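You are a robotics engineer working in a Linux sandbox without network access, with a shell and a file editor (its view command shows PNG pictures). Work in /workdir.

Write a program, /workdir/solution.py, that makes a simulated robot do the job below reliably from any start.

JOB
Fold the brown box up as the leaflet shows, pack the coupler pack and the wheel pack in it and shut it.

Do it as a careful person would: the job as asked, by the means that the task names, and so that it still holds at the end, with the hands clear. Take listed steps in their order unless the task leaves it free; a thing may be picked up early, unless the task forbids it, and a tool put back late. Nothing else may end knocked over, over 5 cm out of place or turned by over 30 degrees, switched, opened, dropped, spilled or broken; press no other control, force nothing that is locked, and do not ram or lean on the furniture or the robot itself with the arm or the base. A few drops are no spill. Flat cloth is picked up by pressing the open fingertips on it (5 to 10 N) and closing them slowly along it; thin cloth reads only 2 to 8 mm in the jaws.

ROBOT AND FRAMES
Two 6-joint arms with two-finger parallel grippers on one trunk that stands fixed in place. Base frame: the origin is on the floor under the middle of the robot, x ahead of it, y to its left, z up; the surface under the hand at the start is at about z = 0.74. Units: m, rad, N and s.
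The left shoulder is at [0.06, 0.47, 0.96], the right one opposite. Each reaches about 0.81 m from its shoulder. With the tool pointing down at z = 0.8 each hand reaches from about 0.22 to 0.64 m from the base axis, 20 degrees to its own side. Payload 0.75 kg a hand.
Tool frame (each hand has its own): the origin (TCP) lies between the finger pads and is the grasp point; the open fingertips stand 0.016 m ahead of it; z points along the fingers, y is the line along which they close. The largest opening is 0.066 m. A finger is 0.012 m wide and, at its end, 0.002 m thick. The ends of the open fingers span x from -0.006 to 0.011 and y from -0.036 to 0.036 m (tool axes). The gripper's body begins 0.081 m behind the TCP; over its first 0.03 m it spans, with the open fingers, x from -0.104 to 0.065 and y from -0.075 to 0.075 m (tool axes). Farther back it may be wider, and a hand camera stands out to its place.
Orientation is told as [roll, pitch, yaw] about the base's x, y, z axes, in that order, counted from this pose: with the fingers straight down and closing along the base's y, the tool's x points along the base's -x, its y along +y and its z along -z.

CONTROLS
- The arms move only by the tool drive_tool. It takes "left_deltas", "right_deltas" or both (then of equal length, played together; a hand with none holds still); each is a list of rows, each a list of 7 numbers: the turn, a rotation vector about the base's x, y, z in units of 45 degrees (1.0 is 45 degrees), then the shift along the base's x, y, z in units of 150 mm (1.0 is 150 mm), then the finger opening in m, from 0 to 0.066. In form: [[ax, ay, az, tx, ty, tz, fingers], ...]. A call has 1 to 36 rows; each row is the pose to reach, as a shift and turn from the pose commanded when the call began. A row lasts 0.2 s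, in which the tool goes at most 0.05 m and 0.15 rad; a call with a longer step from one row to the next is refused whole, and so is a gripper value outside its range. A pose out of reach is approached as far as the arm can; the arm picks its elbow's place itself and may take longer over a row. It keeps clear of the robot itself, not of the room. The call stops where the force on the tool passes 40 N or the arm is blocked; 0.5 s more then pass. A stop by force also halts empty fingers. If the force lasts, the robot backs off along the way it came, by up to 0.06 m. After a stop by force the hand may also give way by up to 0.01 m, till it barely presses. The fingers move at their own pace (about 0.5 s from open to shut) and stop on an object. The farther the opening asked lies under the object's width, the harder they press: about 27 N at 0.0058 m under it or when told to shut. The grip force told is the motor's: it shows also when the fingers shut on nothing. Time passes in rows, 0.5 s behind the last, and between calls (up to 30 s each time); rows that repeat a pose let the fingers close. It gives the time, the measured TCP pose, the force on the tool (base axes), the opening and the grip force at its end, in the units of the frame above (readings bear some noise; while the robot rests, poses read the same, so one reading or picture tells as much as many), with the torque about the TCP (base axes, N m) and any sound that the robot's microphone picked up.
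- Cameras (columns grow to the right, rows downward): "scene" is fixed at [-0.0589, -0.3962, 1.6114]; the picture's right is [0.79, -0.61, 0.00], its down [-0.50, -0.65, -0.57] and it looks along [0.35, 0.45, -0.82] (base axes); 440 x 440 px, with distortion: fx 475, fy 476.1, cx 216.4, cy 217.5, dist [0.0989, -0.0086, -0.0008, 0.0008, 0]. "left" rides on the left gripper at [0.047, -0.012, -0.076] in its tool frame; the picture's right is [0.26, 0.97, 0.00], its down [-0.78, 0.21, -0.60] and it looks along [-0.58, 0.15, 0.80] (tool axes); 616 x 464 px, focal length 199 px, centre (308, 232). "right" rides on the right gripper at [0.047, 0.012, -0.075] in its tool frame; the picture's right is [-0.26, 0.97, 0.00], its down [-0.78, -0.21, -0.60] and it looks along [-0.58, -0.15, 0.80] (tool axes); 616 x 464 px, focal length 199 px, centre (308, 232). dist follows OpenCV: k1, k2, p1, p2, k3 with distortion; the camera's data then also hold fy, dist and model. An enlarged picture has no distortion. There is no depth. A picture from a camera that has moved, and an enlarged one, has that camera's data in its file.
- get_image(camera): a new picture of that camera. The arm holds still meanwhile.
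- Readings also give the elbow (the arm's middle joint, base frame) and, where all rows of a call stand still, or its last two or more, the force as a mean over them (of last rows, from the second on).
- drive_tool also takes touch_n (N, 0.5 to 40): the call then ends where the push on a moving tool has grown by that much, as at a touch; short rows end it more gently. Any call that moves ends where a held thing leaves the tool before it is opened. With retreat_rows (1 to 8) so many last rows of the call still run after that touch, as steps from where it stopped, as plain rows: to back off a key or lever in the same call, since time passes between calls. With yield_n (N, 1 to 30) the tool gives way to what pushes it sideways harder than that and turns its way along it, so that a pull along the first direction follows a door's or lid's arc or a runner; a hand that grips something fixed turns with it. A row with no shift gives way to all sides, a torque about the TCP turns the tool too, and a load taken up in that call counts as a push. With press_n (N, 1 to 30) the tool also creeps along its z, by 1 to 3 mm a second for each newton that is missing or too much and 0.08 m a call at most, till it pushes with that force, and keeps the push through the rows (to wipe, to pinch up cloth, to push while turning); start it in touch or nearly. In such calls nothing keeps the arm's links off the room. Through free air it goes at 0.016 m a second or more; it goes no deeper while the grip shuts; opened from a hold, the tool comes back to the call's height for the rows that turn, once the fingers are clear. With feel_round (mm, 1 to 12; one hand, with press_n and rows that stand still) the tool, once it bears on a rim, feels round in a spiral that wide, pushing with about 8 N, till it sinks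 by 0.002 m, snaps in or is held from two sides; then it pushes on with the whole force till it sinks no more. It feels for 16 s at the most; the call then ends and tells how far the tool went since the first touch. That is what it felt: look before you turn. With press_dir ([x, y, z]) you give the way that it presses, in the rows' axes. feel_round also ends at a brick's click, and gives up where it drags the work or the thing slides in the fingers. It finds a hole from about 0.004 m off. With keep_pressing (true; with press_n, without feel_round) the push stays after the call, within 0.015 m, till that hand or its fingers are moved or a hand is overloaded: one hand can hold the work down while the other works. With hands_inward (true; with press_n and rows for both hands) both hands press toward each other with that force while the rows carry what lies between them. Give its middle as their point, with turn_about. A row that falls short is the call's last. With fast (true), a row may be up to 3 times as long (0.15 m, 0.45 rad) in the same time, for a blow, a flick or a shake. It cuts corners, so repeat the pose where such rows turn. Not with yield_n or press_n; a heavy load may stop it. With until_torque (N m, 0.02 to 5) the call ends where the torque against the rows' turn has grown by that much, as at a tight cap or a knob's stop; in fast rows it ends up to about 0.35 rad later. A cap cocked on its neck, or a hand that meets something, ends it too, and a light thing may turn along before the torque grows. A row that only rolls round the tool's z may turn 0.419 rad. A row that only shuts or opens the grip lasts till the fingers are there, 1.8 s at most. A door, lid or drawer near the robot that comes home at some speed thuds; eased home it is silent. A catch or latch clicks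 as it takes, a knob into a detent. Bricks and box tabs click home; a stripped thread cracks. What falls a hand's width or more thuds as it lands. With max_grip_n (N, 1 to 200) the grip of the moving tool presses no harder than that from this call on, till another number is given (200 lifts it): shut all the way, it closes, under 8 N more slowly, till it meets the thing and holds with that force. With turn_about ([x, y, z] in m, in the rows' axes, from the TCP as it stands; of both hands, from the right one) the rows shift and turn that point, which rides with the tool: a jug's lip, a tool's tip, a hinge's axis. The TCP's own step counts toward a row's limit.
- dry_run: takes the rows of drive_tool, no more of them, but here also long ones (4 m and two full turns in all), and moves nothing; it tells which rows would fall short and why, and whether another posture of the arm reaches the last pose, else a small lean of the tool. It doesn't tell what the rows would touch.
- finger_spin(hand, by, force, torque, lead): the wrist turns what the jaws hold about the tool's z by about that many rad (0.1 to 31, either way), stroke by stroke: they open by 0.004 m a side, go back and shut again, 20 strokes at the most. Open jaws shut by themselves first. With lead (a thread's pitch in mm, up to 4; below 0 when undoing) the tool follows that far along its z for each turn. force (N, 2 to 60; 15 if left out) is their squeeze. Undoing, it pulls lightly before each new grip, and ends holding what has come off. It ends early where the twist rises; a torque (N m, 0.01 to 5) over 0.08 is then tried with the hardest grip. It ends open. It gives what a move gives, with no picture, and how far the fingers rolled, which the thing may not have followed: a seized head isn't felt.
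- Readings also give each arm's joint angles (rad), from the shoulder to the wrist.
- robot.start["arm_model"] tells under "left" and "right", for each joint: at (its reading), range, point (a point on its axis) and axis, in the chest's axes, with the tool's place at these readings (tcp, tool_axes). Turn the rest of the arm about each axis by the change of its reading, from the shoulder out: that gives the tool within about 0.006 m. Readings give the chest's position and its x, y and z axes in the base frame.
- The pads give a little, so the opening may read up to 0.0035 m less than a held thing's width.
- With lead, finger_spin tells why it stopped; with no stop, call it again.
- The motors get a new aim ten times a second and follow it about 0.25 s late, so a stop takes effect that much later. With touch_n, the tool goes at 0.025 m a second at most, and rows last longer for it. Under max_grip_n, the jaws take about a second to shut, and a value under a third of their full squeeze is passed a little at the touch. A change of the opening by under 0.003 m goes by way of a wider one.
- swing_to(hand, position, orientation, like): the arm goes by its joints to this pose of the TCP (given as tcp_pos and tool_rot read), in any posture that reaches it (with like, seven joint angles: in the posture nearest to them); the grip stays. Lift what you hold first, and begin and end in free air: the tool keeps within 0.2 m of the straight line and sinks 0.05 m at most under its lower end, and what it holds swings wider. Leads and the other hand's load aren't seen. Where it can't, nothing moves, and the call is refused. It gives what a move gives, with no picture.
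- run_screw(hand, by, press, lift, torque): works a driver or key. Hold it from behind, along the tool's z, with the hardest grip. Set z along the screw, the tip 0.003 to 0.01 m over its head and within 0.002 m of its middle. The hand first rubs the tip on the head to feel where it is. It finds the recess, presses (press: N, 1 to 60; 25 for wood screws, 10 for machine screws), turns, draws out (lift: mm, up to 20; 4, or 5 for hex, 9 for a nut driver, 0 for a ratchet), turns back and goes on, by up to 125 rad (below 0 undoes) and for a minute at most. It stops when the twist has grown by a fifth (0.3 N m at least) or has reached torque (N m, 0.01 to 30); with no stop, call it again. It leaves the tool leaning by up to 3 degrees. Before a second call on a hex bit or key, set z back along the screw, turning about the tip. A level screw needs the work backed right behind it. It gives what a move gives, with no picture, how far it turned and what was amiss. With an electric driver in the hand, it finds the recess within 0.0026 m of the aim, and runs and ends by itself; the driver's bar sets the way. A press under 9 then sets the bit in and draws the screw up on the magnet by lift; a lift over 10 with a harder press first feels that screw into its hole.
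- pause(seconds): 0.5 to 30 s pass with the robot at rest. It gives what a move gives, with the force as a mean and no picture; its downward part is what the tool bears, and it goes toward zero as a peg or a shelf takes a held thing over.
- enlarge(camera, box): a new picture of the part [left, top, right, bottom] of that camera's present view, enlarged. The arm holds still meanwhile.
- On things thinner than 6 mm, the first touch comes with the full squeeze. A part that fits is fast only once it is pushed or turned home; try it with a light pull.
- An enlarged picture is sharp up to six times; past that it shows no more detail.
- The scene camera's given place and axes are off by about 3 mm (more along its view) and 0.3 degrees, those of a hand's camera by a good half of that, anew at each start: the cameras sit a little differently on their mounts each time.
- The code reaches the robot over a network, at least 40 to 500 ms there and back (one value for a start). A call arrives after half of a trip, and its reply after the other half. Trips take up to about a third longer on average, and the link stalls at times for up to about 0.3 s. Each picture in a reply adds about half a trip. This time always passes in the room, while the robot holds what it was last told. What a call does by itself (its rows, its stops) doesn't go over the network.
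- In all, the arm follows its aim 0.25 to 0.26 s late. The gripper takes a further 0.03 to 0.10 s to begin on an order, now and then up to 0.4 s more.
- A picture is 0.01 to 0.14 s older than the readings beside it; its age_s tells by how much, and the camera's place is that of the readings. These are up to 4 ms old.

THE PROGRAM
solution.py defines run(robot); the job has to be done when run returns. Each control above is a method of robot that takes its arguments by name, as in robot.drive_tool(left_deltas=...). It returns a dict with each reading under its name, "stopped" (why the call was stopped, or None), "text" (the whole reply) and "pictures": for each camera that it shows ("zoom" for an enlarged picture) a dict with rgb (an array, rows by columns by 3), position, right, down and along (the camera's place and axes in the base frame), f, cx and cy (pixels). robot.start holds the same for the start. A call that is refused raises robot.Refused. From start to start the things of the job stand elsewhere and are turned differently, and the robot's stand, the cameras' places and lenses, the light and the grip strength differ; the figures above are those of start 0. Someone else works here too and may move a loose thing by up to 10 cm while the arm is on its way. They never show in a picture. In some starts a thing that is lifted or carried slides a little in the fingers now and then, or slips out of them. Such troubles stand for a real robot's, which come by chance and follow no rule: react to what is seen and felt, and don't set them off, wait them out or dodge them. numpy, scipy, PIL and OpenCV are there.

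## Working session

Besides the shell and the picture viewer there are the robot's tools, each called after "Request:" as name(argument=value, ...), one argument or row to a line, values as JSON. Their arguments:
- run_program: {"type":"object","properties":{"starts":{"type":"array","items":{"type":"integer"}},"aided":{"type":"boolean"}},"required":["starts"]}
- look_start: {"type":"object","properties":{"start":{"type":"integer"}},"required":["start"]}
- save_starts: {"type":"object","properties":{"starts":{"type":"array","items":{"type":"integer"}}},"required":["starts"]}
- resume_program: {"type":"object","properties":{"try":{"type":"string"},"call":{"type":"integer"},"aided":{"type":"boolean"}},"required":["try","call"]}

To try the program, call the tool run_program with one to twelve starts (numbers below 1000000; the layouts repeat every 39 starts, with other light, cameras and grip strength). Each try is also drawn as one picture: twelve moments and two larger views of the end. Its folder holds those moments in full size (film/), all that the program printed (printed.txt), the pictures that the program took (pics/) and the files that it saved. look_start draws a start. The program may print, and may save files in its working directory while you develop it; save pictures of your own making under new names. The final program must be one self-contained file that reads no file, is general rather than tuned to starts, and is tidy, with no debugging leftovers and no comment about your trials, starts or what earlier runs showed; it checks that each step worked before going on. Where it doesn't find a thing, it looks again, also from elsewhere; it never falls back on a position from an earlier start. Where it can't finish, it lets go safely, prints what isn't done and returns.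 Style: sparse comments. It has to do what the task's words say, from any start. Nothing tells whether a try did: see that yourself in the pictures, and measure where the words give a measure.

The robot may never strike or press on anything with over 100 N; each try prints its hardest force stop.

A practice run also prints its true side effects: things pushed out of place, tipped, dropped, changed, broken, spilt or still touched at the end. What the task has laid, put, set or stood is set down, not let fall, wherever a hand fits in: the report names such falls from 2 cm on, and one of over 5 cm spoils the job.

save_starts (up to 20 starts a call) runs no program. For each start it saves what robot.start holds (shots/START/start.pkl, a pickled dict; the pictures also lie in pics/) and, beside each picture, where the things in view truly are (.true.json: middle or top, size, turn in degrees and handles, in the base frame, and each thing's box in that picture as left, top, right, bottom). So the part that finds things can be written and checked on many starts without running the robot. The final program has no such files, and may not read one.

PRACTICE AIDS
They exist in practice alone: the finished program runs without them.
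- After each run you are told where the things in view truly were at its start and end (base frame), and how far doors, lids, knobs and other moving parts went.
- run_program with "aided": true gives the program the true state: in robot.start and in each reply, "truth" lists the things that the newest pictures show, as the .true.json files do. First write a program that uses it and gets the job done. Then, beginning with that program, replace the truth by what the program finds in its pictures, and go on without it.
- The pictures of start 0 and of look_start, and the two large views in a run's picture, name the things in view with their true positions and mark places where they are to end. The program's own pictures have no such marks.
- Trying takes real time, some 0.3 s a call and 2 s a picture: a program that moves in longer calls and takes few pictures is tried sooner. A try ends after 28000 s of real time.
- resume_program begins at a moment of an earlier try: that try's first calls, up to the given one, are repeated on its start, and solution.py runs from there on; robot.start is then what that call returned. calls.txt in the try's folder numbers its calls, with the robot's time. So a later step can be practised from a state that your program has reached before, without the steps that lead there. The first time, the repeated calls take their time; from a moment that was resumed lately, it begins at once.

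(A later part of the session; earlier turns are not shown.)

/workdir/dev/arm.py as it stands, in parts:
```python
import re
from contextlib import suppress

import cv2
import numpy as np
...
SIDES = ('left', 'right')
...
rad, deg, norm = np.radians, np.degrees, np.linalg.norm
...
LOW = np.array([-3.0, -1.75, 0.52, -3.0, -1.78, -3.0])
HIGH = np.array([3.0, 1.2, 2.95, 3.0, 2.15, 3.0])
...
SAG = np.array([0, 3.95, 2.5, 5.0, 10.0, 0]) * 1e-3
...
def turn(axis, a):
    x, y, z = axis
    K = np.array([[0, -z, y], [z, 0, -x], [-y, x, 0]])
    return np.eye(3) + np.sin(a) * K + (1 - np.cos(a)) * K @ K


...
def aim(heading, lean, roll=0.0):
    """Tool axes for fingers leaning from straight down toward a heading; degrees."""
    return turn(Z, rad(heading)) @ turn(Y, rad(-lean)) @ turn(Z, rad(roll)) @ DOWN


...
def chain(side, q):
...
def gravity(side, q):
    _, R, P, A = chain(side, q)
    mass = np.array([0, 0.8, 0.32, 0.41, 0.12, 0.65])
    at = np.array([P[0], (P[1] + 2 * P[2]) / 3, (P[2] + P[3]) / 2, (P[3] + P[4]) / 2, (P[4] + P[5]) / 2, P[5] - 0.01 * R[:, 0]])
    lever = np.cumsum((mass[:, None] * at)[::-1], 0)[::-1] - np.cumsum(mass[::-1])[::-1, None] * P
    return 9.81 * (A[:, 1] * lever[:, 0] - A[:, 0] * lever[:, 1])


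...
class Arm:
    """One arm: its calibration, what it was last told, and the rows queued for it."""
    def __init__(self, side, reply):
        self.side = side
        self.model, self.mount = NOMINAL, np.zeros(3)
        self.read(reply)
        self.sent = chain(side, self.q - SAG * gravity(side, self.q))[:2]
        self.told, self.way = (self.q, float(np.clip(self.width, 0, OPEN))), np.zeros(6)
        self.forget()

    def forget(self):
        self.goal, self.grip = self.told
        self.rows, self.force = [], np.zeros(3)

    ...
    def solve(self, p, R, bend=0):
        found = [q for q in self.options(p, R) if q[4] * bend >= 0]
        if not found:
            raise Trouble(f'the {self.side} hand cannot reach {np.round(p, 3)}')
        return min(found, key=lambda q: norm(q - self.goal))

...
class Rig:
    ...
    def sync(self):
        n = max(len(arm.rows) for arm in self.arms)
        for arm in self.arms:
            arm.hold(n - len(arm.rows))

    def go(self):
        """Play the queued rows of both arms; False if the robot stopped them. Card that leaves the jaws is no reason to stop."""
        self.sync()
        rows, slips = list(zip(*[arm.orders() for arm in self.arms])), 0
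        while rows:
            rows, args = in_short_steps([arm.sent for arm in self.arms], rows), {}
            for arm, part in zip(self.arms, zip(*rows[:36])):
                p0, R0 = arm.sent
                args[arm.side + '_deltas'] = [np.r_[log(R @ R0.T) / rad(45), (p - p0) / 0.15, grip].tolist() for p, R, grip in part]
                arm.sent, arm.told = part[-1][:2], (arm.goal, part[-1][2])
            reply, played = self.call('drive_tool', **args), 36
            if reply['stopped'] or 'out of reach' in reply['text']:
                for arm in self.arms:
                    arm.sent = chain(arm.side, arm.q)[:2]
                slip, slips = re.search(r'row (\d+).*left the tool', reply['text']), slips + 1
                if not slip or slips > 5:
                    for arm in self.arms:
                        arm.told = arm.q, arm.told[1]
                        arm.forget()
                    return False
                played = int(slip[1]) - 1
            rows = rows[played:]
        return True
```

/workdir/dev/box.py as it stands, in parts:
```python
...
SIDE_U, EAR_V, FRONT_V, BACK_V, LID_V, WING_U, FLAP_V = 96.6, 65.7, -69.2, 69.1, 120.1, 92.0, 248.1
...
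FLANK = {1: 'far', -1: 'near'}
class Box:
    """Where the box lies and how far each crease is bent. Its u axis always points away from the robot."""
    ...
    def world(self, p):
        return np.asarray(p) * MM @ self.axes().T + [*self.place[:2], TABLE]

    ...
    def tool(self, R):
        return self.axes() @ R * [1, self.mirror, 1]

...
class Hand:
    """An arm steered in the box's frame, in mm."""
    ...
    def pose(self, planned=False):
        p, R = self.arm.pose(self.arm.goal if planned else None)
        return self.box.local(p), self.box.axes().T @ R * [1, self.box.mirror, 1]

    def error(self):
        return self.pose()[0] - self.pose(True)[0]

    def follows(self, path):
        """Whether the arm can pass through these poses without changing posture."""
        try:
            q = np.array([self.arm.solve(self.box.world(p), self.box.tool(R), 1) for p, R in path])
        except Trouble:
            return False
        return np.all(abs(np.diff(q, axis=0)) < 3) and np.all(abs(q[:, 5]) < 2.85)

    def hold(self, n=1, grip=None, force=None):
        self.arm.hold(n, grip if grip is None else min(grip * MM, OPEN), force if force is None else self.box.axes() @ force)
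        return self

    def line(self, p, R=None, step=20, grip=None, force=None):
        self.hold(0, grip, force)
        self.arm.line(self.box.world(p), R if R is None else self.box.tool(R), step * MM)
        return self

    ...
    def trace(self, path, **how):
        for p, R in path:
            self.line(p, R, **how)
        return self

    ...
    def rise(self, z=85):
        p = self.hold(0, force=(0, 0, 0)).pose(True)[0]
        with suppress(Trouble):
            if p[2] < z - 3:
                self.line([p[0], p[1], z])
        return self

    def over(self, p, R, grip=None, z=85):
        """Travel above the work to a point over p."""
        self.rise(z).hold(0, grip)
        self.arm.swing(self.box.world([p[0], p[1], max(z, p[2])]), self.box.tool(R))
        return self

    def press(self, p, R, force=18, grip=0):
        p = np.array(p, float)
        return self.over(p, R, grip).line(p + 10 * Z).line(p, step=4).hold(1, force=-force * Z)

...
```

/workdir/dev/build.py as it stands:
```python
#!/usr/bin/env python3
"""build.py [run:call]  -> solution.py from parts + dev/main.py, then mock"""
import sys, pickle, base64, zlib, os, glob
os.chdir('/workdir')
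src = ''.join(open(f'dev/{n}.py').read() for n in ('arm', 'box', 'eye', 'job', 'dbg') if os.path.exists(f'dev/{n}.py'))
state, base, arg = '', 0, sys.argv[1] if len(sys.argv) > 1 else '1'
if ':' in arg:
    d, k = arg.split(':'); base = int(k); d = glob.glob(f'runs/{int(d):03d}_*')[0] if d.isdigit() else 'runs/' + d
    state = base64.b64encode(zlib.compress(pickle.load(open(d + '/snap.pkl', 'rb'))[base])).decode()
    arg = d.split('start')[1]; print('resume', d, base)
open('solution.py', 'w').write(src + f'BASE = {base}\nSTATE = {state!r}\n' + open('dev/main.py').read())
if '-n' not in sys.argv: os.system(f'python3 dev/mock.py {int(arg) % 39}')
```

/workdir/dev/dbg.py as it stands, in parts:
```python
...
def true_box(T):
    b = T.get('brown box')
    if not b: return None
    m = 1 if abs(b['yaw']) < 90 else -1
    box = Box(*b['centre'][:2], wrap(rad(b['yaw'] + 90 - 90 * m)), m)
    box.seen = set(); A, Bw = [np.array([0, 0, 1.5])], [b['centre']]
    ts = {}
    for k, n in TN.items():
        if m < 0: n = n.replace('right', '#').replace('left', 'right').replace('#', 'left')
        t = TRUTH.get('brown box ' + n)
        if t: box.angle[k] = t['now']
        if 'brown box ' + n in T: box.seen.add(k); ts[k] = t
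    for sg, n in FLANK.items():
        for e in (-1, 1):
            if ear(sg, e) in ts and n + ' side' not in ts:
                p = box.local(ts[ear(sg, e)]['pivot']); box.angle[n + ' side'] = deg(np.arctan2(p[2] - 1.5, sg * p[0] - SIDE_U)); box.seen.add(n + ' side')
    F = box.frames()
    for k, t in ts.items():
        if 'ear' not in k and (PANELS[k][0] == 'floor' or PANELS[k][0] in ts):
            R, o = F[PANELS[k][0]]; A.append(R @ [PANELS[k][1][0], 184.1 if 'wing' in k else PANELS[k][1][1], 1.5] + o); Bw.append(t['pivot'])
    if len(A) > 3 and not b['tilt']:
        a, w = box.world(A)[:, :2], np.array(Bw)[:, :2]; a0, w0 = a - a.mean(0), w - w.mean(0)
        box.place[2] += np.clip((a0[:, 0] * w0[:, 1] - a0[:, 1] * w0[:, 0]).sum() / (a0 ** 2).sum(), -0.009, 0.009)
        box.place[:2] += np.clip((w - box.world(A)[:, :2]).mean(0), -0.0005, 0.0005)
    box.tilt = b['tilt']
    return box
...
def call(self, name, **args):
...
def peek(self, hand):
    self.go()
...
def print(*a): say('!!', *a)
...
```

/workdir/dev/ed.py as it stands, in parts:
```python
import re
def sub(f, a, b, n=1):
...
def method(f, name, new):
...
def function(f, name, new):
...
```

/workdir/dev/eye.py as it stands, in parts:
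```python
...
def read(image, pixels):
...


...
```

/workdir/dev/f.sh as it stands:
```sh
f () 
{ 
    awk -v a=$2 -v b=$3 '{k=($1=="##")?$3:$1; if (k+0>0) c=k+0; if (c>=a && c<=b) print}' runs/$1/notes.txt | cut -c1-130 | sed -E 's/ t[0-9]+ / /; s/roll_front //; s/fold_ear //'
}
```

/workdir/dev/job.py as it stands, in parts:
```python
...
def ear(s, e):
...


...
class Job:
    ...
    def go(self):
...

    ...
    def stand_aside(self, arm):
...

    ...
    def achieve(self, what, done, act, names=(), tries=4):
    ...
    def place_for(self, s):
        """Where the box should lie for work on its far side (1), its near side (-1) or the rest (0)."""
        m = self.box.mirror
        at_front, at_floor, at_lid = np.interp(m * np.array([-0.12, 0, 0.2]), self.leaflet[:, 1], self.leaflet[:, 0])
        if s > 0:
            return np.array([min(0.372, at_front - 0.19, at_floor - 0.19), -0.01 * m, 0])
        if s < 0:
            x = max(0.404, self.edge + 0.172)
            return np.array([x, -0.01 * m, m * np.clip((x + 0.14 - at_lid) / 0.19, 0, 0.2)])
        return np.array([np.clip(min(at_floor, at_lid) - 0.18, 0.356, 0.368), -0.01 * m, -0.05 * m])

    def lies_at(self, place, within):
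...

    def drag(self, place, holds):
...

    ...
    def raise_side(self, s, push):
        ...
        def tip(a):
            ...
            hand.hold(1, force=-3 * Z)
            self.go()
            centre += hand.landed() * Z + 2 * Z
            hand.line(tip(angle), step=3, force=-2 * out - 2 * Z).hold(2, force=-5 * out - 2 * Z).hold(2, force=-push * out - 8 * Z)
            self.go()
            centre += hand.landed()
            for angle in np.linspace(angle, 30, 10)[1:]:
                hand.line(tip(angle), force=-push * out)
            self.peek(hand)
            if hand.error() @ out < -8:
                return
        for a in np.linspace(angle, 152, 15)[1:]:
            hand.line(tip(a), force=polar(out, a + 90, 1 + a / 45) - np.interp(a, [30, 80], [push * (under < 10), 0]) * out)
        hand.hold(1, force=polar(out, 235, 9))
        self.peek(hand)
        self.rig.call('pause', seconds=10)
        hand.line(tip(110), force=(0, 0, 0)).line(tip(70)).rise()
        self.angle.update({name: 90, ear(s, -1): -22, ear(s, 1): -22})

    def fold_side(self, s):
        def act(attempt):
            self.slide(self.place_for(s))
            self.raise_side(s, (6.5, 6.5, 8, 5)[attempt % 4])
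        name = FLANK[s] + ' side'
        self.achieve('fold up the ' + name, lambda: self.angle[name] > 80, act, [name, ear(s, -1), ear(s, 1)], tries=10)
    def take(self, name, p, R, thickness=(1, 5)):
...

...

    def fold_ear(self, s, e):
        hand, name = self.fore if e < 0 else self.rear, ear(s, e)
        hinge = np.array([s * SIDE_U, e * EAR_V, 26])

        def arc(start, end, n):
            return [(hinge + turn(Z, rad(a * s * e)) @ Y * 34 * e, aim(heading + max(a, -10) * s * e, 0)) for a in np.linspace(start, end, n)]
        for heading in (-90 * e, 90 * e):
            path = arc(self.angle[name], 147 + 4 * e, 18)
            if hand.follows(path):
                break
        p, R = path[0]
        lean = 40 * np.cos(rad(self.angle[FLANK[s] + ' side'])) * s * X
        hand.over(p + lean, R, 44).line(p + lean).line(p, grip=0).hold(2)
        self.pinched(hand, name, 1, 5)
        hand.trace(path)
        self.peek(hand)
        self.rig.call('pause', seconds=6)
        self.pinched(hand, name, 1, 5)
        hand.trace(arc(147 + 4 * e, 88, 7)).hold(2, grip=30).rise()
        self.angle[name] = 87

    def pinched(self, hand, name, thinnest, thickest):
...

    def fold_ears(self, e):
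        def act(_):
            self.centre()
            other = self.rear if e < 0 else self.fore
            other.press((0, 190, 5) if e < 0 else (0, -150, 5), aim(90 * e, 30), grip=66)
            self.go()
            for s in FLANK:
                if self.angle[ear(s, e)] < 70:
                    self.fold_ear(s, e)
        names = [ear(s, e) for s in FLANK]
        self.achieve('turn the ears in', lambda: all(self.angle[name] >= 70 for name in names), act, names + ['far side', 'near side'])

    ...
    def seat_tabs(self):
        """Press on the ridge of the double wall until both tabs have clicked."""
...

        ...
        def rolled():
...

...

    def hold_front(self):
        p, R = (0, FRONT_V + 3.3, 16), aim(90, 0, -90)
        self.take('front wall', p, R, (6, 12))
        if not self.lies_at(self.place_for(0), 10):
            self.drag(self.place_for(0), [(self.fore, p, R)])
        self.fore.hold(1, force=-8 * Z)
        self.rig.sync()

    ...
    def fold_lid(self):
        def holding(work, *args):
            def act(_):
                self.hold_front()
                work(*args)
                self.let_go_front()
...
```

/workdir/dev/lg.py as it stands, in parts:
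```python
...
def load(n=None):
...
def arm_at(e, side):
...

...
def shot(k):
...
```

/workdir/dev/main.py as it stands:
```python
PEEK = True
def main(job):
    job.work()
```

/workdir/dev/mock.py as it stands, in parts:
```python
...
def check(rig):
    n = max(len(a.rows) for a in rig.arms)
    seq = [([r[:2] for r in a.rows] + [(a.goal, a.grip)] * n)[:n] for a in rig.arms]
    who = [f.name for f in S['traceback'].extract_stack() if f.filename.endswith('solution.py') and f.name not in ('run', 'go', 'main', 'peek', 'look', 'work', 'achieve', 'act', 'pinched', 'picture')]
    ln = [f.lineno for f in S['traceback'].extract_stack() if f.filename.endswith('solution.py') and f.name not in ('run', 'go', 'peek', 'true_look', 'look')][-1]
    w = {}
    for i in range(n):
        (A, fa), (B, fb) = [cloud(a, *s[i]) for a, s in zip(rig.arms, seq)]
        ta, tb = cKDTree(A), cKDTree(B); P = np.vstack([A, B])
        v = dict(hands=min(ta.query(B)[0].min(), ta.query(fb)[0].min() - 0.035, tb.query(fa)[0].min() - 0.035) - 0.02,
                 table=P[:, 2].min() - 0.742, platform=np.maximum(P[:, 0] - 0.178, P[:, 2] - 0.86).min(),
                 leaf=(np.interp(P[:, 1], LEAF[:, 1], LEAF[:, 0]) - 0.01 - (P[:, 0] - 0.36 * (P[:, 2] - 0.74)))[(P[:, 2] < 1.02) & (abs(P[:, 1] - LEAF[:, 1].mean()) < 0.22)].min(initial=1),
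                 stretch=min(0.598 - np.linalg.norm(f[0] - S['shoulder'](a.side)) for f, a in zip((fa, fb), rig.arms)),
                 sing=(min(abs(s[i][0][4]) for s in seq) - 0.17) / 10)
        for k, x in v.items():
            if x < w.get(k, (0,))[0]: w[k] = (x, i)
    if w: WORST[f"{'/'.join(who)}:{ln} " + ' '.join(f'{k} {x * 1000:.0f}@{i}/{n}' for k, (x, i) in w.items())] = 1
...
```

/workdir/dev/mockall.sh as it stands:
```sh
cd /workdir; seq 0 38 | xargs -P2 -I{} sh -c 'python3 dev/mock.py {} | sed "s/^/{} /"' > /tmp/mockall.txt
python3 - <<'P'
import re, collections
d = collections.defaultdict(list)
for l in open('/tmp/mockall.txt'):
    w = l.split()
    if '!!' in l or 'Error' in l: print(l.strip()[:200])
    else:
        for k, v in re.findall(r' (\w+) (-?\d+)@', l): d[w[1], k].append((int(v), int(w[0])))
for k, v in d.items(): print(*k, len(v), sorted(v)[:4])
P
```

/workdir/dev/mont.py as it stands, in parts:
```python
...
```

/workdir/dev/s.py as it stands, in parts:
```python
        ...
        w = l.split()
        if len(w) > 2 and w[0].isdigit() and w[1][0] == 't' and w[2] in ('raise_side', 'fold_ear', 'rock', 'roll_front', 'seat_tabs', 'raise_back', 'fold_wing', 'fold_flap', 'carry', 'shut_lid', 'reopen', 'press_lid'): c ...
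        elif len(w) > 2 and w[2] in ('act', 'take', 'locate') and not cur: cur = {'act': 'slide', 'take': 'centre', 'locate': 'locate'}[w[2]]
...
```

```bash
cd /workdir; . dev/f.sh; f 053_start15 158 215 | grep -v ' pic ' | head -50; f 053_start15 158 215 | grep  ' pic ' | cut -c1-70 | head -30
```

```text
## look 158 at 355 -15 -4.0 err 1.5 0.6 0.0 q0.92/2 front=22
159 l: e -1,-1,-1 F -0,1,19 w20.4/0 r: e -2,-2,-2 F 4,3,-2 w65.8/0
161 r: e 2,2,2 F -5,-7,6 w66.1/0
163 r: e 1,0,0 F -6,-6,5 w48.2/1
165 r: e 1,-2,-2 F -5,-8,5 w41.2/0
167 r: e -3,1,-1 F 1,2,-1 w31.6/1 !! stopped in row 5 (right hand): the held thing left the tool; the commanded po
168 l: e 1,-1,-1 F -1,-5,11 w20.2/0 r: e -2,1,-1 F -3,-2,-0 w31.9/2
170 r: e -2,2,4 F -4,-3,3 w31.6/1
172 r: e -1,2,8 F -5,-6,6 w31.6/3
174 r: e 0,2,10 F -6,-7,7 w31.6/3
176 r: e 2,8,14 F 7,11,-7 w18.5/27
178 roll_front
180 roll_front
182 roll_front
184 roll_front
186 roll_front
!! While trying to lock the front wall: the front wall is not between the fingers.
188 let_go l: e 5,-4,13 F 6,-7,-5 w38.4/0
189 let_go l: e 1,-0,9 F 4,-3,-0 w38.4/0 r: e 7,6,17 F -1,-0,-5 w31.4/0
## look 192 at 361 -4 -3.0 err 2.1 1.5 0.1 q0.95/2 front=52 top=87(56) inner=19(54)
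193 l: e -2,-1,-1 F 0,1,20 w19.9/0 r: e -0,-0,4 F 2,3,-2 w66.1/0
194 r: e -1,1,-1 F -7,-10,2 w66.1/0
196 r: e 1,-2,-1 F 8,6,-4 w48.2/1
198 r: e -2,-4,-4 F -6,-9,3 w48.2/1
200 r: e -1,-1,-1 F -6,-7,6 w41.2/1
202 r: e -5,-4,-9 F -5,-6,4 w31.4/1
204 r: e -3,2,-2 F 5,10,1 w9.5/27
206 roll_front
208 r: e -1,-0,3 F 2,5,20 w9.0/17
210 r: e 1,-1,1 F -1,-1,-5 w25.8/0
## look 214 at 361 -2 -2.3 err 2.2 1.7 0.1 q0.89/2 ffe=100(90) front=94(90) top=49(80) inner=124(99)
215 seat_tabs l: e -2,3,-2 F 3,-3,-2 w66.1/0 r: e -2,-2,-6 F 7,8,24 w39.8/0 ** heard: click, click
  162 pic r 355 -15 -3.6 fs=88 ffe=90 nfe=90 front=90 top=64 inner=28 
  164 pic r 355 -15 -3.6 front=89 top=74
  166 pic r 355 -15 -3.6 fs=90 top=97
  169 pic r 355 -17 -3.9 inner=52
  171 pic r 355 -17 -3.9 
  173 pic r 355 -16 -3.6 
  175 pic r 355 -16 -3.7 
  177 pic r 356 -16 -3.0 top=82 inner=84 back=2
  179 pic r 356 -15 -3.4 inner=86 back=0
  181 pic r 356 -15 -3.3 top=81
  183 pic r 356 -15 -3.3 top=80 inner=88
  185 pic r 356 -15 -3.3 inner=90
  187 pic r 357 -15 -3.0 top=78
  195 pic r 359 -5 -3.0 ffe=90 nfe=90 front=90
  197 pic r 361 -4 -2.4 front=81
  199 pic r 361 -4 -2.3 ffe=89 nfe=89 front=75 top=62 inner=58
  201 pic r 361 -4 -2.3 front=82 top=55 inner=74
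  203 pic r 361 -4 -2.4 front=88 top=82 inner=80
  205 pic r 361 -6 -2.1 front=90 top=70 inner=108
  207 pic r 361 -7 -2.1 
  209 pic r 361 -7 -2.1 top=79 inner=102
  211 pic r 361 -7 -2.2 inner=99
```

```bash
cd /workdir/dev; cat > /tmp/a.py <<'E'
import sys; sys.path.insert(0,'/workdir/dev')
from lg import *
import re
for run in ('053_start15','053_start0','053_start7','051_start1','051_start2'):
    L=load(run); looks=pickle.load(open(f'/workdir/runs/{run}/looks.pkl','rb'))
    N=open(f'/workdir/runs/{run}/notes.txt').read().split('\n')
    calls=[int(l.split()[0]) for l in N if ' roll_front' in l]
    print(run)
    for c in calls[3:16]:
        lk=[l for l in looks if l[0]<c][-1]; b=Box(*lk[4][0],lk[5]); side='right' if lk[5]>0 else 'left'
        a=arm_at(L[c-1],side); h=Hand(a,b)
        t=[l for l in N if l.split()[:2]==[str(c+1),'pic']]
        print('  ',c,h.pose()[0]-FRONT_V*Y,'goal',h.pose(True)[0][1:]-[FRONT_V,0],'Fz',a.felt[2],f'w{a.width*1000:.1f}',' '.join(t[0].split()[6:]) if t else '')
E
python3 /tmp/a.py
```

```text
053_start15
   165 [ 0.9 17.  32.5] goal [18.6 34.2] Fz 5.3 w41.2 fs=90 top=97
   167 [-2.7 15.1 15.3] goal [14.5 16.2] Fz -0.9 w31.6 
   168 [-2.5 15.8 15.7] goal [14.5 16.2] Fz -0.1 w31.9 inner=52
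   170 [-2.3 16.1 15.7] goal [14.5 11.5] Fz 3.2 w31.6 
   172 [-1.6 16.9 15.2] goal [14.5  6.8] Fz 6.1 w31.6 
   174 [ 0.1 16.9 12.8] goal [14.5  2.7] Fz 7.1 w31.6 
   176 [ 1.3 11.9 16.9] goal [3.5 2.7] Fz -6.9 w18.5 t2 top=82 inner=84 back=2
   178 [ 4.1 10.  20.7] goal [3.5 2.7] Fz 0.8 w15.7 inner=86 back=0
   180 [ 4.1  9.5 20.7] goal [3.5 2.7] Fz 0.2 w15.4 top=81
   182 [ 4.4  9.8 21.7] goal [3.5 2.7] Fz 0.5 w15.1 top=80 inner=88
   184 [ 5.1  9.7 22.6] goal [3.5 2.7] Fz 0.2 w14.6 inner=90
   186 [ 4.3  9.8 22.6] goal [3.5 2.7] Fz 0.4 w14.3 top=78
   193 [  6.1 -68.2 264.1] goal [-67.7 260. ] Fz -2.1 w66.1 
053_start0
   140 [ 1.  18.3 32.7] goal [18.5 34.2] Fz 5.2 w41.4 ns=90 top=97
   142 [ 1.5 13.1 23.6] goal [14.5 16.2] Fz 1.2 w31.4 
   143 [ 1.2 16.2 23.6] goal [14.5 16.2] Fz 3.7 w31.4 inner=44
   145 [ 1.2 18.1 11.2] goal [14.5  3.5] Fz 3.3 w32.2 inner=54
   147 [ 1.5 10.8 16.6] goal [3.4 3.5] Fz -6.3 w14.4 t2 top=74 inner=98 back=2
   149 [ 3.9  8.2 18.6] goal [3.4 3.5] Fz -0.2 w12.2 top=72 inner=102 back=0
   151 [ 5.3  8.2 19. ] goal [3.4 3.5] Fz -0.2 w11.1 top=70 inner=105
   153 [ 5.3  7.5 19.5] goal [3.4 3.5] Fz -0.2 w9.6 inner=109
   155 [ 6.4  7.1 19. ] goal [3.4 3.5] Fz -0.6 w8.9 front=90 inner=110
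   157 [ 6.2  6.9 18.2] goal [ 3.4 -0.5] Fz 23.7 w8.9 top=73 inner=107
   159 [12.7 13.3 86.5] goal [ 6.8 70. ] Fz -4.6 w25.9 top=75 inner=104
053_start7
   148 [ 1.9 17.4 32.1] goal [18.6 34.2] Fz 6.3 w41.0 fs=90 ns=90 nfe=90 front=88 top=97
   150 [ 0.  14.5 20.9] goal [14.5 16.2] Fz -0.9 w31.7 
   151 [ 0.1 16.  24.3] goal [14.5 16.2] Fz 4.0 w34.8 inner=40
   153 [ 0.2 17.  23.1] goal [14.6  2.9] Fz 0.4 w31.9 
   154 [ 0.9 16.2 20.8] goal [14.6  2.9] Fz 0.9 w32.9 
   155 [ 1.3 15.8 16.8] goal [14.6  2.9] Fz 8.3 w30.5 inner=51
   157 [ 0.3 16.1  8.9] goal [14.6 -2.9] Fz 7.5 w31.4 inner=54
   159 [ 1.2 10.3 13.4] goal [ 3.6 -2.9] Fz -6.1 w17.0 t2 top=79 inner=90 back=2
   161 [ 3.7  9.5 16.2] goal [ 3.6 -2.9] Fz 1.2 w14.2 front=89 top=75 inner=95 back=0
   163 [ 4.5  8.  15.7] goal [ 3.6 -2.9] Fz -0.4 w12.5 top=72 inner=101
   165 [ 5.   8.1 16.7] goal [ 3.6 -2.9] Fz -0.4 w11.3 top=70 inner=105
   167 [ 4.5  7.  16.2] goal [ 3.6 -2.9] Fz -0.8 w9.6 inner=109
   169 [ 4.6  6.9 16.1] goal [ 3.6 -2.9] Fz -0.8 w8.9 
051_start1
   121 [ 2.2 17.8 34.7] goal [18.5 34.2] Fz 4.7 w41.5 fs=90 ns=90 front=87 top=90
   123 [-3.  14.4 12.6] goal [14.5 16.2] Fz 5.3 w31.8 front=89 top=97 inner=56
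   125 [-2.3 14.3 10.5] goal [14.5 14.5] Fz 6.3 w31.6 inner=58
   127 [-3.6  5.5 11.3] goal [ 3.4 14.5] Fz -9.4 w8.7 front=90 top=71 inner=110
   129 [-3.2  5.9 11.6] goal [ 3.4 10.5] Fz 16.9 w8.7 
   131 [-3.4  6.6 70.9] goal [ 5.9 70. ] Fz -5.3 w25.7 top=75 inner=104
051_start2
   148 [ 0.6 16.4 31.9] goal [18.6 34.2] Fz 5.8 w41.3 fs=89 ns=89 ffe=89 nfe=89 front=87 top=91 inner=36
   150 [-3.9 12.3  8.3] goal [14.5 16.2] Fz 6.1 w31.3 front=89 top=97 inner=62
   152 [-5.3  5.3 10.4] goal [ 3.5 16.2] Fz -9.4 w8.6 top=71 inner=109
   154 [-4.8  4.1  9.7] goal [ 3.5 12.2] Fz 21.9 w8.7 
   156 [-5.3  4.2 68.1] goal [ 4.1 70. ] Fz -4.8 w25.7 top=75 inner=104
```

```bash
cd /workdir/dev; cat > /tmp/a.py <<'E'
import sys; sys.path.insert(0,'/workdir/dev')
from lg import *
for d in sorted(glob.glob('/workdir/runs/05[13]_*')):
    run=d.split('/')[-1]; L=load(run); looks=pickle.load(open(f'{d}/looks.pkl','rb'))
    stops=[k for k,e in enumerate(L) if e[2].get('stopped')]
    for lk in looks:
        ss=[k for k in stops if k<lk[0]]; stops=[k for k in stops if k>=lk[0]]
        if not ss: continue
        k=ss[-1]; j=lk[0]-lk[1]-1
        out=[]
        for side in SIDES:
            a=arm_at(L[k],side); sag=(chain(side,a.q-SAG*gravity(side,a.q))[0]-chain(side,a.q)[0])*1000
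            b=arm_at(L[j],side); e=(chain(side,b.q)[0]-chain(side,b.goal)[0])*1000
            old=(a.sent[0]-chain(side,a.q)[0])*1000
            out.append(f'{side[0]} sag {sag} err {e} oldcmd {old}')
        print(run,[s+1 for s in ss],L[k][2]['stopped'][:30]); print('    ',out[0]); print('    ',out[1])
print([l for l in L[k][2]['text'].split('\n')][-1:] if 0 else '')
L=load('053_start15'); print([l for l in L[166][2]['text'].split('\n') if 'stopped' in l])
E
python3 /tmp/a.py
```

```text
051_start16 [117] stopped in row 35 (left hand):
     l sag [ 3.6 -5.8 13.2] err [ 1.4 -2.9  4.4] oldcmd [ 4.8 -4.9 -5.7]
     r sag [ 5.6  4.  11.9] err [-0.2 -1.1  2. ] oldcmd [ -6.4  -4.8 -12.2]
053_start0 [142] stopped in row 4 (right hand):
     l sag [ 6.  -5.6 17.9] err [ 2.3 -4.5 12.5] oldcmd [ -5.9   5.3 -17.1]
     r sag [ 5.2  6.4 18.6] err [ 4.3  3.2 13.8] oldcmd [ -2.2   1.3 -10.2]
053_start15 [100] stopped in row 31 (right hand)
     l sag [ 5.6 -3.5 11.1] err [-0.8  1.8  0.6] oldcmd [ -5.6   3.7 -12.7]
     r sag [ 4.   6.5 15.7] err [-0.5 -1.5  0.3] oldcmd [-17.6  29.    3.4]
053_start15 [121] stopped in row 31 (right hand)
     l sag [ 5.6 -3.6 11.3] err [ 0.1 -0.5  3.8] oldcmd [ -2.2   8.3 -12.9]
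     r sag [ 3.4  5.4 12.5] err [ 1.2 -0.   1.8] oldcmd [-11.   -2.5 -17.6]
053_start15 [167] stopped in row 5 (right hand):
     l sag [ 5.6 -5.9 17.6] err [ 0.4  0.5 -1. ] oldcmd [ -6.8   8.  -17.7]
     r sag [ 5.1  6.5 17. ] err [-1.4 -0.   1.6] oldcmd [ 2.7  0.1 -1.4]
053_start22 [88] stopped in row 33 (left hand):
     l sag [ 4.2 -6.6 16.4] err [-3.2  1.7 -1.8] oldcmd [-17.3 -26.3   3.8]
     r sag [ 5.9  3.6 11.4] err [1.2 0.9 2.3] oldcmd [ -6.2  -0.8 -12.1]
053_start57 [100] stopped in row 29 (right hand)
     l sag [ 5.8 -3.6 11.7] err [ 2.1 -0.5  0.8] oldcmd [ -5.2   5.1 -12.9]
     r sag [ 4.   6.4 15.9] err [-1.9 -0.5 -1.1] oldcmd [-18.4  30.6  -0.4]
053_start7 [150, 153, 154] stopped in row 1 (right hand):
     l sag [ 6.  -5.8 18.2] err [ 3.6 -2.1 12.5] oldcmd [ -7.5   5.9 -18.5]
     r sag [ 5.1  6.7 18.6] err [ 2.1  2.  16.6] oldcmd [ -2.2  -0.9 -21.5]

['stopped in row 5 (right hand): the held thing left the tool; the commanded pose is now the measured one']
```

```bash
cd /workdir/dev; cat > /tmp/e.py <<'E'
from ed import *
sub('arm', """        self.read(reply)
        self.sent = chain(side, self.q - SAG * gravity(side, self.q))[:2]
""", """        self.read(reply)
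        self.rest()
""")
sub('arm', """    def forget(self):
""", """    def rest(self):
        \"\"\"At the start and after a stop, the command is the one that keeps the arm where it is.\"\"\"
        self.sent = chain(self.side, self.q - 0.8 * SAG * gravity(self.side, self.q))[:2]

    def forget(self):
""")
sub('arm', "                    arm.sent = chain(arm.side, arm.q)[:2]\n", "                    arm.rest()\n")
sub('job', "min(0.372, at_front", "min(0.362, at_front")
sub('job', "0.356, 0.368)", "0.362, 0.368)")
sub('job', """        self.peek(hand)
        self.rig.call('pause', seconds=10)
        hand.line(tip(110), force=(0, 0, 0)).line(tip(70)).rise()
""", """        self.peek(hand)
        if hand.error()[2] < 0:
            return
        self.rig.call('pause', seconds=10)
        hand.line(tip(110), force=(0, 0, 0)).line(tip(70)).rise()
""")
method('job', 'centre', '''
    def centre(self, place):
        """Take the box by its near side and bring it to this place."""
        def act(_):
            p, R = (-SIDE_U, -10, 14), aim(90, 3)
            self.stand_aside(self.rear.arm)
            self.take('near side', p, R)
            self.drag(place, [(self.fore, p, R)])
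            self.go()
            self.fore.hold(2, grip=30).rise()
        self.achieve('bring the box into reach', lambda: self.lies_at(place, 15), act)
''')
method('job', 'fold_ears', '''
    def fold_ear(self, s, e):
        def act(_):
            self.centre(self.place_for(min(s, 0)))
            other = self.rear if e < 0 else self.fore
            other.press((0, 190, 5) if e < 0 else (0, -150, 5), aim(90 * e, 30), 14, grip=66)
            self.go()
            self.turn_ear(s, e)
        name = ear(s, e)
        self.achieve('turn in the ' + name, lambda: self.angle[name] >= 70, act, [name, FLANK[s] + ' side'])
''')
sub('job', "    def fold_ear(self, s, e):\n        hand, name", "    def turn_ear(self, s, e):\n        hand, name")
sub('job', """        hand.trace(path)
        self.peek(hand)
""", """        hand.trace(path)
        self.angle[name] = 50
        self.peek(hand)
""")
sub('job', "            self.centre()\n", "            self.centre(self.place_for(0))\n")
sub('job', """        for e in (-1, 1):
            self.fold_ears(e)
""", """        for s, e in ((-1, -1), (-1, 1), (1, 1), (1, -1)):
            self.fold_ear(s, e)
""")
sub('mock', "np.maximum(P[:, 0] - 0.178, P[:, 2] - 0.86)", "np.maximum(P[:, 0] - 0.193, P[:, 2] - 0.88)")
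sub('s', "'fold_ear'", "'turn_ear'")
E
PYTHONPATH=. python3 /tmp/e.py; sed -i 's/fold_ear/turn_ear/' f.sh; cd ..; python3 dev/build.py 1; sh dev/mockall.sh | head -40
```

```text
fold_side/raise_side:883 hands -6@13/15
fold_front/roll_front:986 hands -4@4/5
fold_front/roll_front:991 hands -3@0/1
fold_lid/raise_back:1065 hands -4@15/36
fold_lid/let_go_front:1036 hands -4@0/24
 mock 555 s
9 !! While trying to turn in the near back ear: the left hand cannot reach [0.3 0.1 0.8].
9 !! Traceback run:1362 main:1372 work:1239 fold_ear:949 achieve:820 | Trouble('could not turn in the near back ear') mock 211 s
15 !! While trying to turn in the near back ear: the left hand cannot reach [0.3 0.1 0.8].
15 !! Traceback run:1362 main:1372 work:1239 fold_ear:949 achieve:820 | Trouble('could not turn in the near back ear') mock 211 s
fold_side/raise_side:883 hands 39 [(-6, 0), (-6, 1), (-6, 2), (-6, 3)]
fold_front/roll_front:986 hands 37 [(-4, 0), (-4, 1), (-4, 2), (-4, 3)]
fold_front/roll_front:991 hands 37 [(-3, 0), (-3, 1), (-3, 2), (-3, 3)]
fold_lid/raise_back:1065 hands 37 [(-4, 0), (-4, 1), (-4, 2), (-4, 3)]
fold_lid/let_go_front:1036 hands 37 [(-4, 0), (-4, 1), (-4, 2), (-4, 3)]
fold_side/slide:851 sing 1 [(-4, 5)]
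fold_side/slide:814 sing 1 [(-4, 5)]
fold_side/raise_side:870 leaf 1 [(-1, 15)]
fold_ear/centre:910 platform 1 [(-3, 35)]
fold_ear/centre:814 platform 1 [(-3, 35)]
pack:814 stretch 1 [(-1, 35)]
```

```bash
cd /workdir/dev; cat > /tmp/a.py <<'E'
import sys; sys.path.insert(0,'/workdir/dev')
from lg import *
st,T=shot(1)
arms=[Arm(s,st) for s in SIDES]
for s,e,x in ((-1,-1,.404),(-1,1,.404),(1,1,.365),(1,-1,.365)):
  print(ear(s,e))
  for yaw in (-12,-6,0,6,12,18):
    b=Box(x,-0.01,rad(yaw),1); hand=Hand(arms[e<0],b)
    hinge = np.array([s * SIDE_U, e * EAR_V, 26]); o=[]
    for heading in (-90*e,90*e):
        path=[(hinge + turn(Z, rad(a * s * e)) @ Y * 34 * e, aim(heading + max(a, -10) * s * e, 0)) for a in np.linspace(-30,147+4*e,18)]
        HIGH[5]=9;LOW[5]=-9
        q=np.unwrap([hand.arm.solve(b.world(p),b.tool(R),1)[5] for p,R in path])
        o.append(f'{deg(q[0]):.0f}..{deg(q[-1]):.0f}')
    print('  ',yaw,o)
E
python3 /tmp/a.py
```

```text
near front ear
   -12 ['-7..-162', '173..18']
   -6 ['-14..-169', '165..11']
   0 ['-22..-175', '158..5']
   6 ['-30..-182', '149..-2']
   12 ['-38..-189', '141..-9']
   18 ['-46..-196', '133..-16']
near back ear
   -12 ['37..196', '-143..15']
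   -6 ['29..189', '-151..9']
   0 ['21..182', '-159..2']
   6 ['13..175', '-167..-5']
   12 ['5..168', '-175..-12']
   18 ['-2..161', '178..342']
far back earTraceback (most recent call last):
  File "/tmp/a.py", line 13, in <module>
    q=np.unwrap([hand.arm.solve(b.world(p),b.tool(R),1)[5] for p,R in path])
                 ~~~~~~~~~~~~~~^^^^^^^^^^^^^^^^^^^^^^^^
  File "<string>", line 142, in solve
lg.Trouble: the left hand cannot reach [0.5 0.1 0.8]
```

```bash
cd /workdir/dev; cat > /tmp/e.py <<'E'
from ed import *
method('job', 'turn_ear', '''
    def turn_ear(self, s, e):
        hand, name, end = self.fore if e < 0 else self.rear, ear(s, e), 147 + 4 * e

        def at(a):
            return [s * SIDE_U, e * EAR_V, 26] + turn(Z, rad(a * s * e)) @ Y * 34 * e, aim(heading + a * s * e, 0)
        for least, heading in product((-10, 10), (-90 * e, 90 * e)):
            path = [at(a) for a in np.linspace(max(self.angle[name], least), end, 17)]
            if hand.follows(path):
                break
        p = at(self.angle[name])[0] + 40 * np.cos(rad(self.angle[FLANK[s] + ' side'])) * s * X
        hand.over(p, path[0][1], 44).line(p).line(*path[0], grip=0).hold(2)
        self.pinched(hand, name, 1, 5)
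        self.angle[name] = 50
        hand.trace(path)
        self.peek(hand)
        self.rig.call('pause', seconds=6)
        self.pinched(hand, name, 1, 5)
        hand.trace(map(at, np.linspace(end, 88, 7))).hold(2, grip=30).rise()
        self.angle[name] = 87
''')
sub('arm', "from contextlib import suppress\n", "from contextlib import suppress\nfrom itertools import product\n")
sub('job', "    def centre(self, place):", "    def centre(self, place, closely):")
sub('job', "self.lies_at(place, 15)", "self.lies_at(place, 8 if closely else 15)")
sub('job', """        def act(_):
            self.centre(self.place_for(min(s, 0)))""", """        def act(attempt):
            self.centre(self.place_for(min(s, 0)), attempt > 0)""")
sub('job', """        def act(_):
            if rolled():
                return self.seat_tabs()
            self.centre(self.place_for(0))""", """        def act(attempt):
            if rolled():
                return self.seat_tabs()
            self.centre(self.place_for(0), attempt > 1)""")
E
PYTHONPATH=. python3 /tmp/e.py; cd ..; python3 dev/build.py 9; sh dev/mockall.sh | head -40
```

```text
fold_side/raise_side:884 hands -6@13/15
fold_ear/centre:911 platform -4@9/10
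fold_ear/centre:815 platform -4@0/6
fold_front/roll_front:985 hands -4@4/5
fold_front/roll_front:990 hands -3@0/1
fold_lid/raise_back:1064 hands -4@15/36
fold_lid/let_go_front:1035 hands -4@0/24
fold_lid/fold_wing:1076 leaf -2@19/20
fold_lid/fold_wing:1078 leaf -7@4/31
fold_lid/fold_wing:1078 platform -1@6/31
 mock 574 s
fold_side/raise_side:884 hands 39 [(-6, 0), (-6, 1), (-6, 2), (-6, 3)]
fold_front/roll_front:985 hands 39 [(-4, 0), (-4, 1), (-4, 2), (-4, 3)]
fold_front/roll_front:990 hands 39 [(-3, 0), (-3, 1), (-3, 2), (-3, 3)]
fold_lid/raise_back:1064 hands 39 [(-4, 0), (-4, 1), (-4, 2), (-4, 3)]
fold_lid/let_go_front:1035 hands 39 [(-4, 0), (-4, 1), (-4, 2), (-4, 3)]
fold_side/slide:852 sing 1 [(-4, 5)]
fold_side/slide:815 sing 1 [(-4, 5)]
fold_ear/centre:911 platform 3 [(-4, 9), (-4, 15), (-3, 35)]
fold_ear/centre:815 platform 3 [(-4, 9), (-4, 15), (-3, 35)]
fold_lid/fold_wing:1076 leaf 2 [(-17, 15), (-2, 9)]
fold_lid/fold_wing:1078 leaf 2 [(-17, 15), (-7, 9)]
fold_lid/fold_wing:1078 platform 2 [(-1, 9), (-1, 15)]
fold_side/raise_side:871 leaf 1 [(-1, 15)]
fold_ear/turn_ear:926 leaf 1 [(-9, 15)]
fold_ear/turn_ear:929 leaf 1 [(-3, 15)]
pack:815 stretch 1 [(-1, 35)]
```

```bash
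cd /workdir/dev; cat > /tmp/e.py <<'E'
from ed import *
method('job', 'hold_front', '''
    def hold_front(self, place):
        p, R = (0, FRONT_V + 3.3, 16), aim(90, 0, -90)
        self.take('front wall', p, R, (6, 12))
        if not self.lies_at(place, 10):
            self.drag(place, [(self.fore, p, R)])
        self.fore.hold(1, force=-8 * Z)
        self.rig.sync()
''')
sub('job', "                self.hold_front()\n", "                self.hold_front(self.place_for(max([0, *args])))\n")
E
PYTHONPATH=. python3 /tmp/e.py; cd ..; python3 dev/build.py 15; sh dev/mockall.sh | tail -n +6| head -40; python3 dev/build.py 1 -n
```

```text
fold_side/raise_side:871 leaf -1@16/18
fold_side/raise_side:884 hands -6@13/15
fold_ear/centre:911 platform -4@9/10
fold_ear/centre:815 platform -4@0/6
fold_ear/turn_ear:926 leaf -9@15/19
fold_ear/turn_ear:929 leaf -3@0/33
fold_front/roll_front:985 hands -4@4/5
fold_front/roll_front:990 hands -3@0/1
fold_lid/raise_back:1064 hands -4@15/36
fold_lid/let_go_front:1035 hands -4@0/24
fold_lid/fold_wing:1078 sing -2@28/31
fold_lid/let_go_front:1035 sing -2@2/23
fold_lid/fold_wing:1078 platform -1@6/31
 mock 579 s
fold_side/slide:852 sing 1 [(-4, 5)]
fold_side/slide:815 sing 1 [(-4, 5)]
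fold_ear/centre:911 platform 3 [(-4, 9), (-4, 15), (-3, 35)]
fold_ear/centre:815 platform 3 [(-4, 9), (-4, 15), (-3, 35)]
fold_lid/fold_wing:1078 platform 2 [(-1, 9), (-1, 15)]
fold_side/raise_side:871 leaf 1 [(-1, 15)]
fold_ear/turn_ear:926 leaf 1 [(-9, 15)]
fold_ear/turn_ear:929 leaf 1 [(-3, 15)]
fold_lid/fold_wing:1078 sing 1 [(-2, 15)]
fold_lid/let_go_front:1035 sing 1 [(-2, 15)]
pack:815 stretch 1 [(-1, 35)]
```

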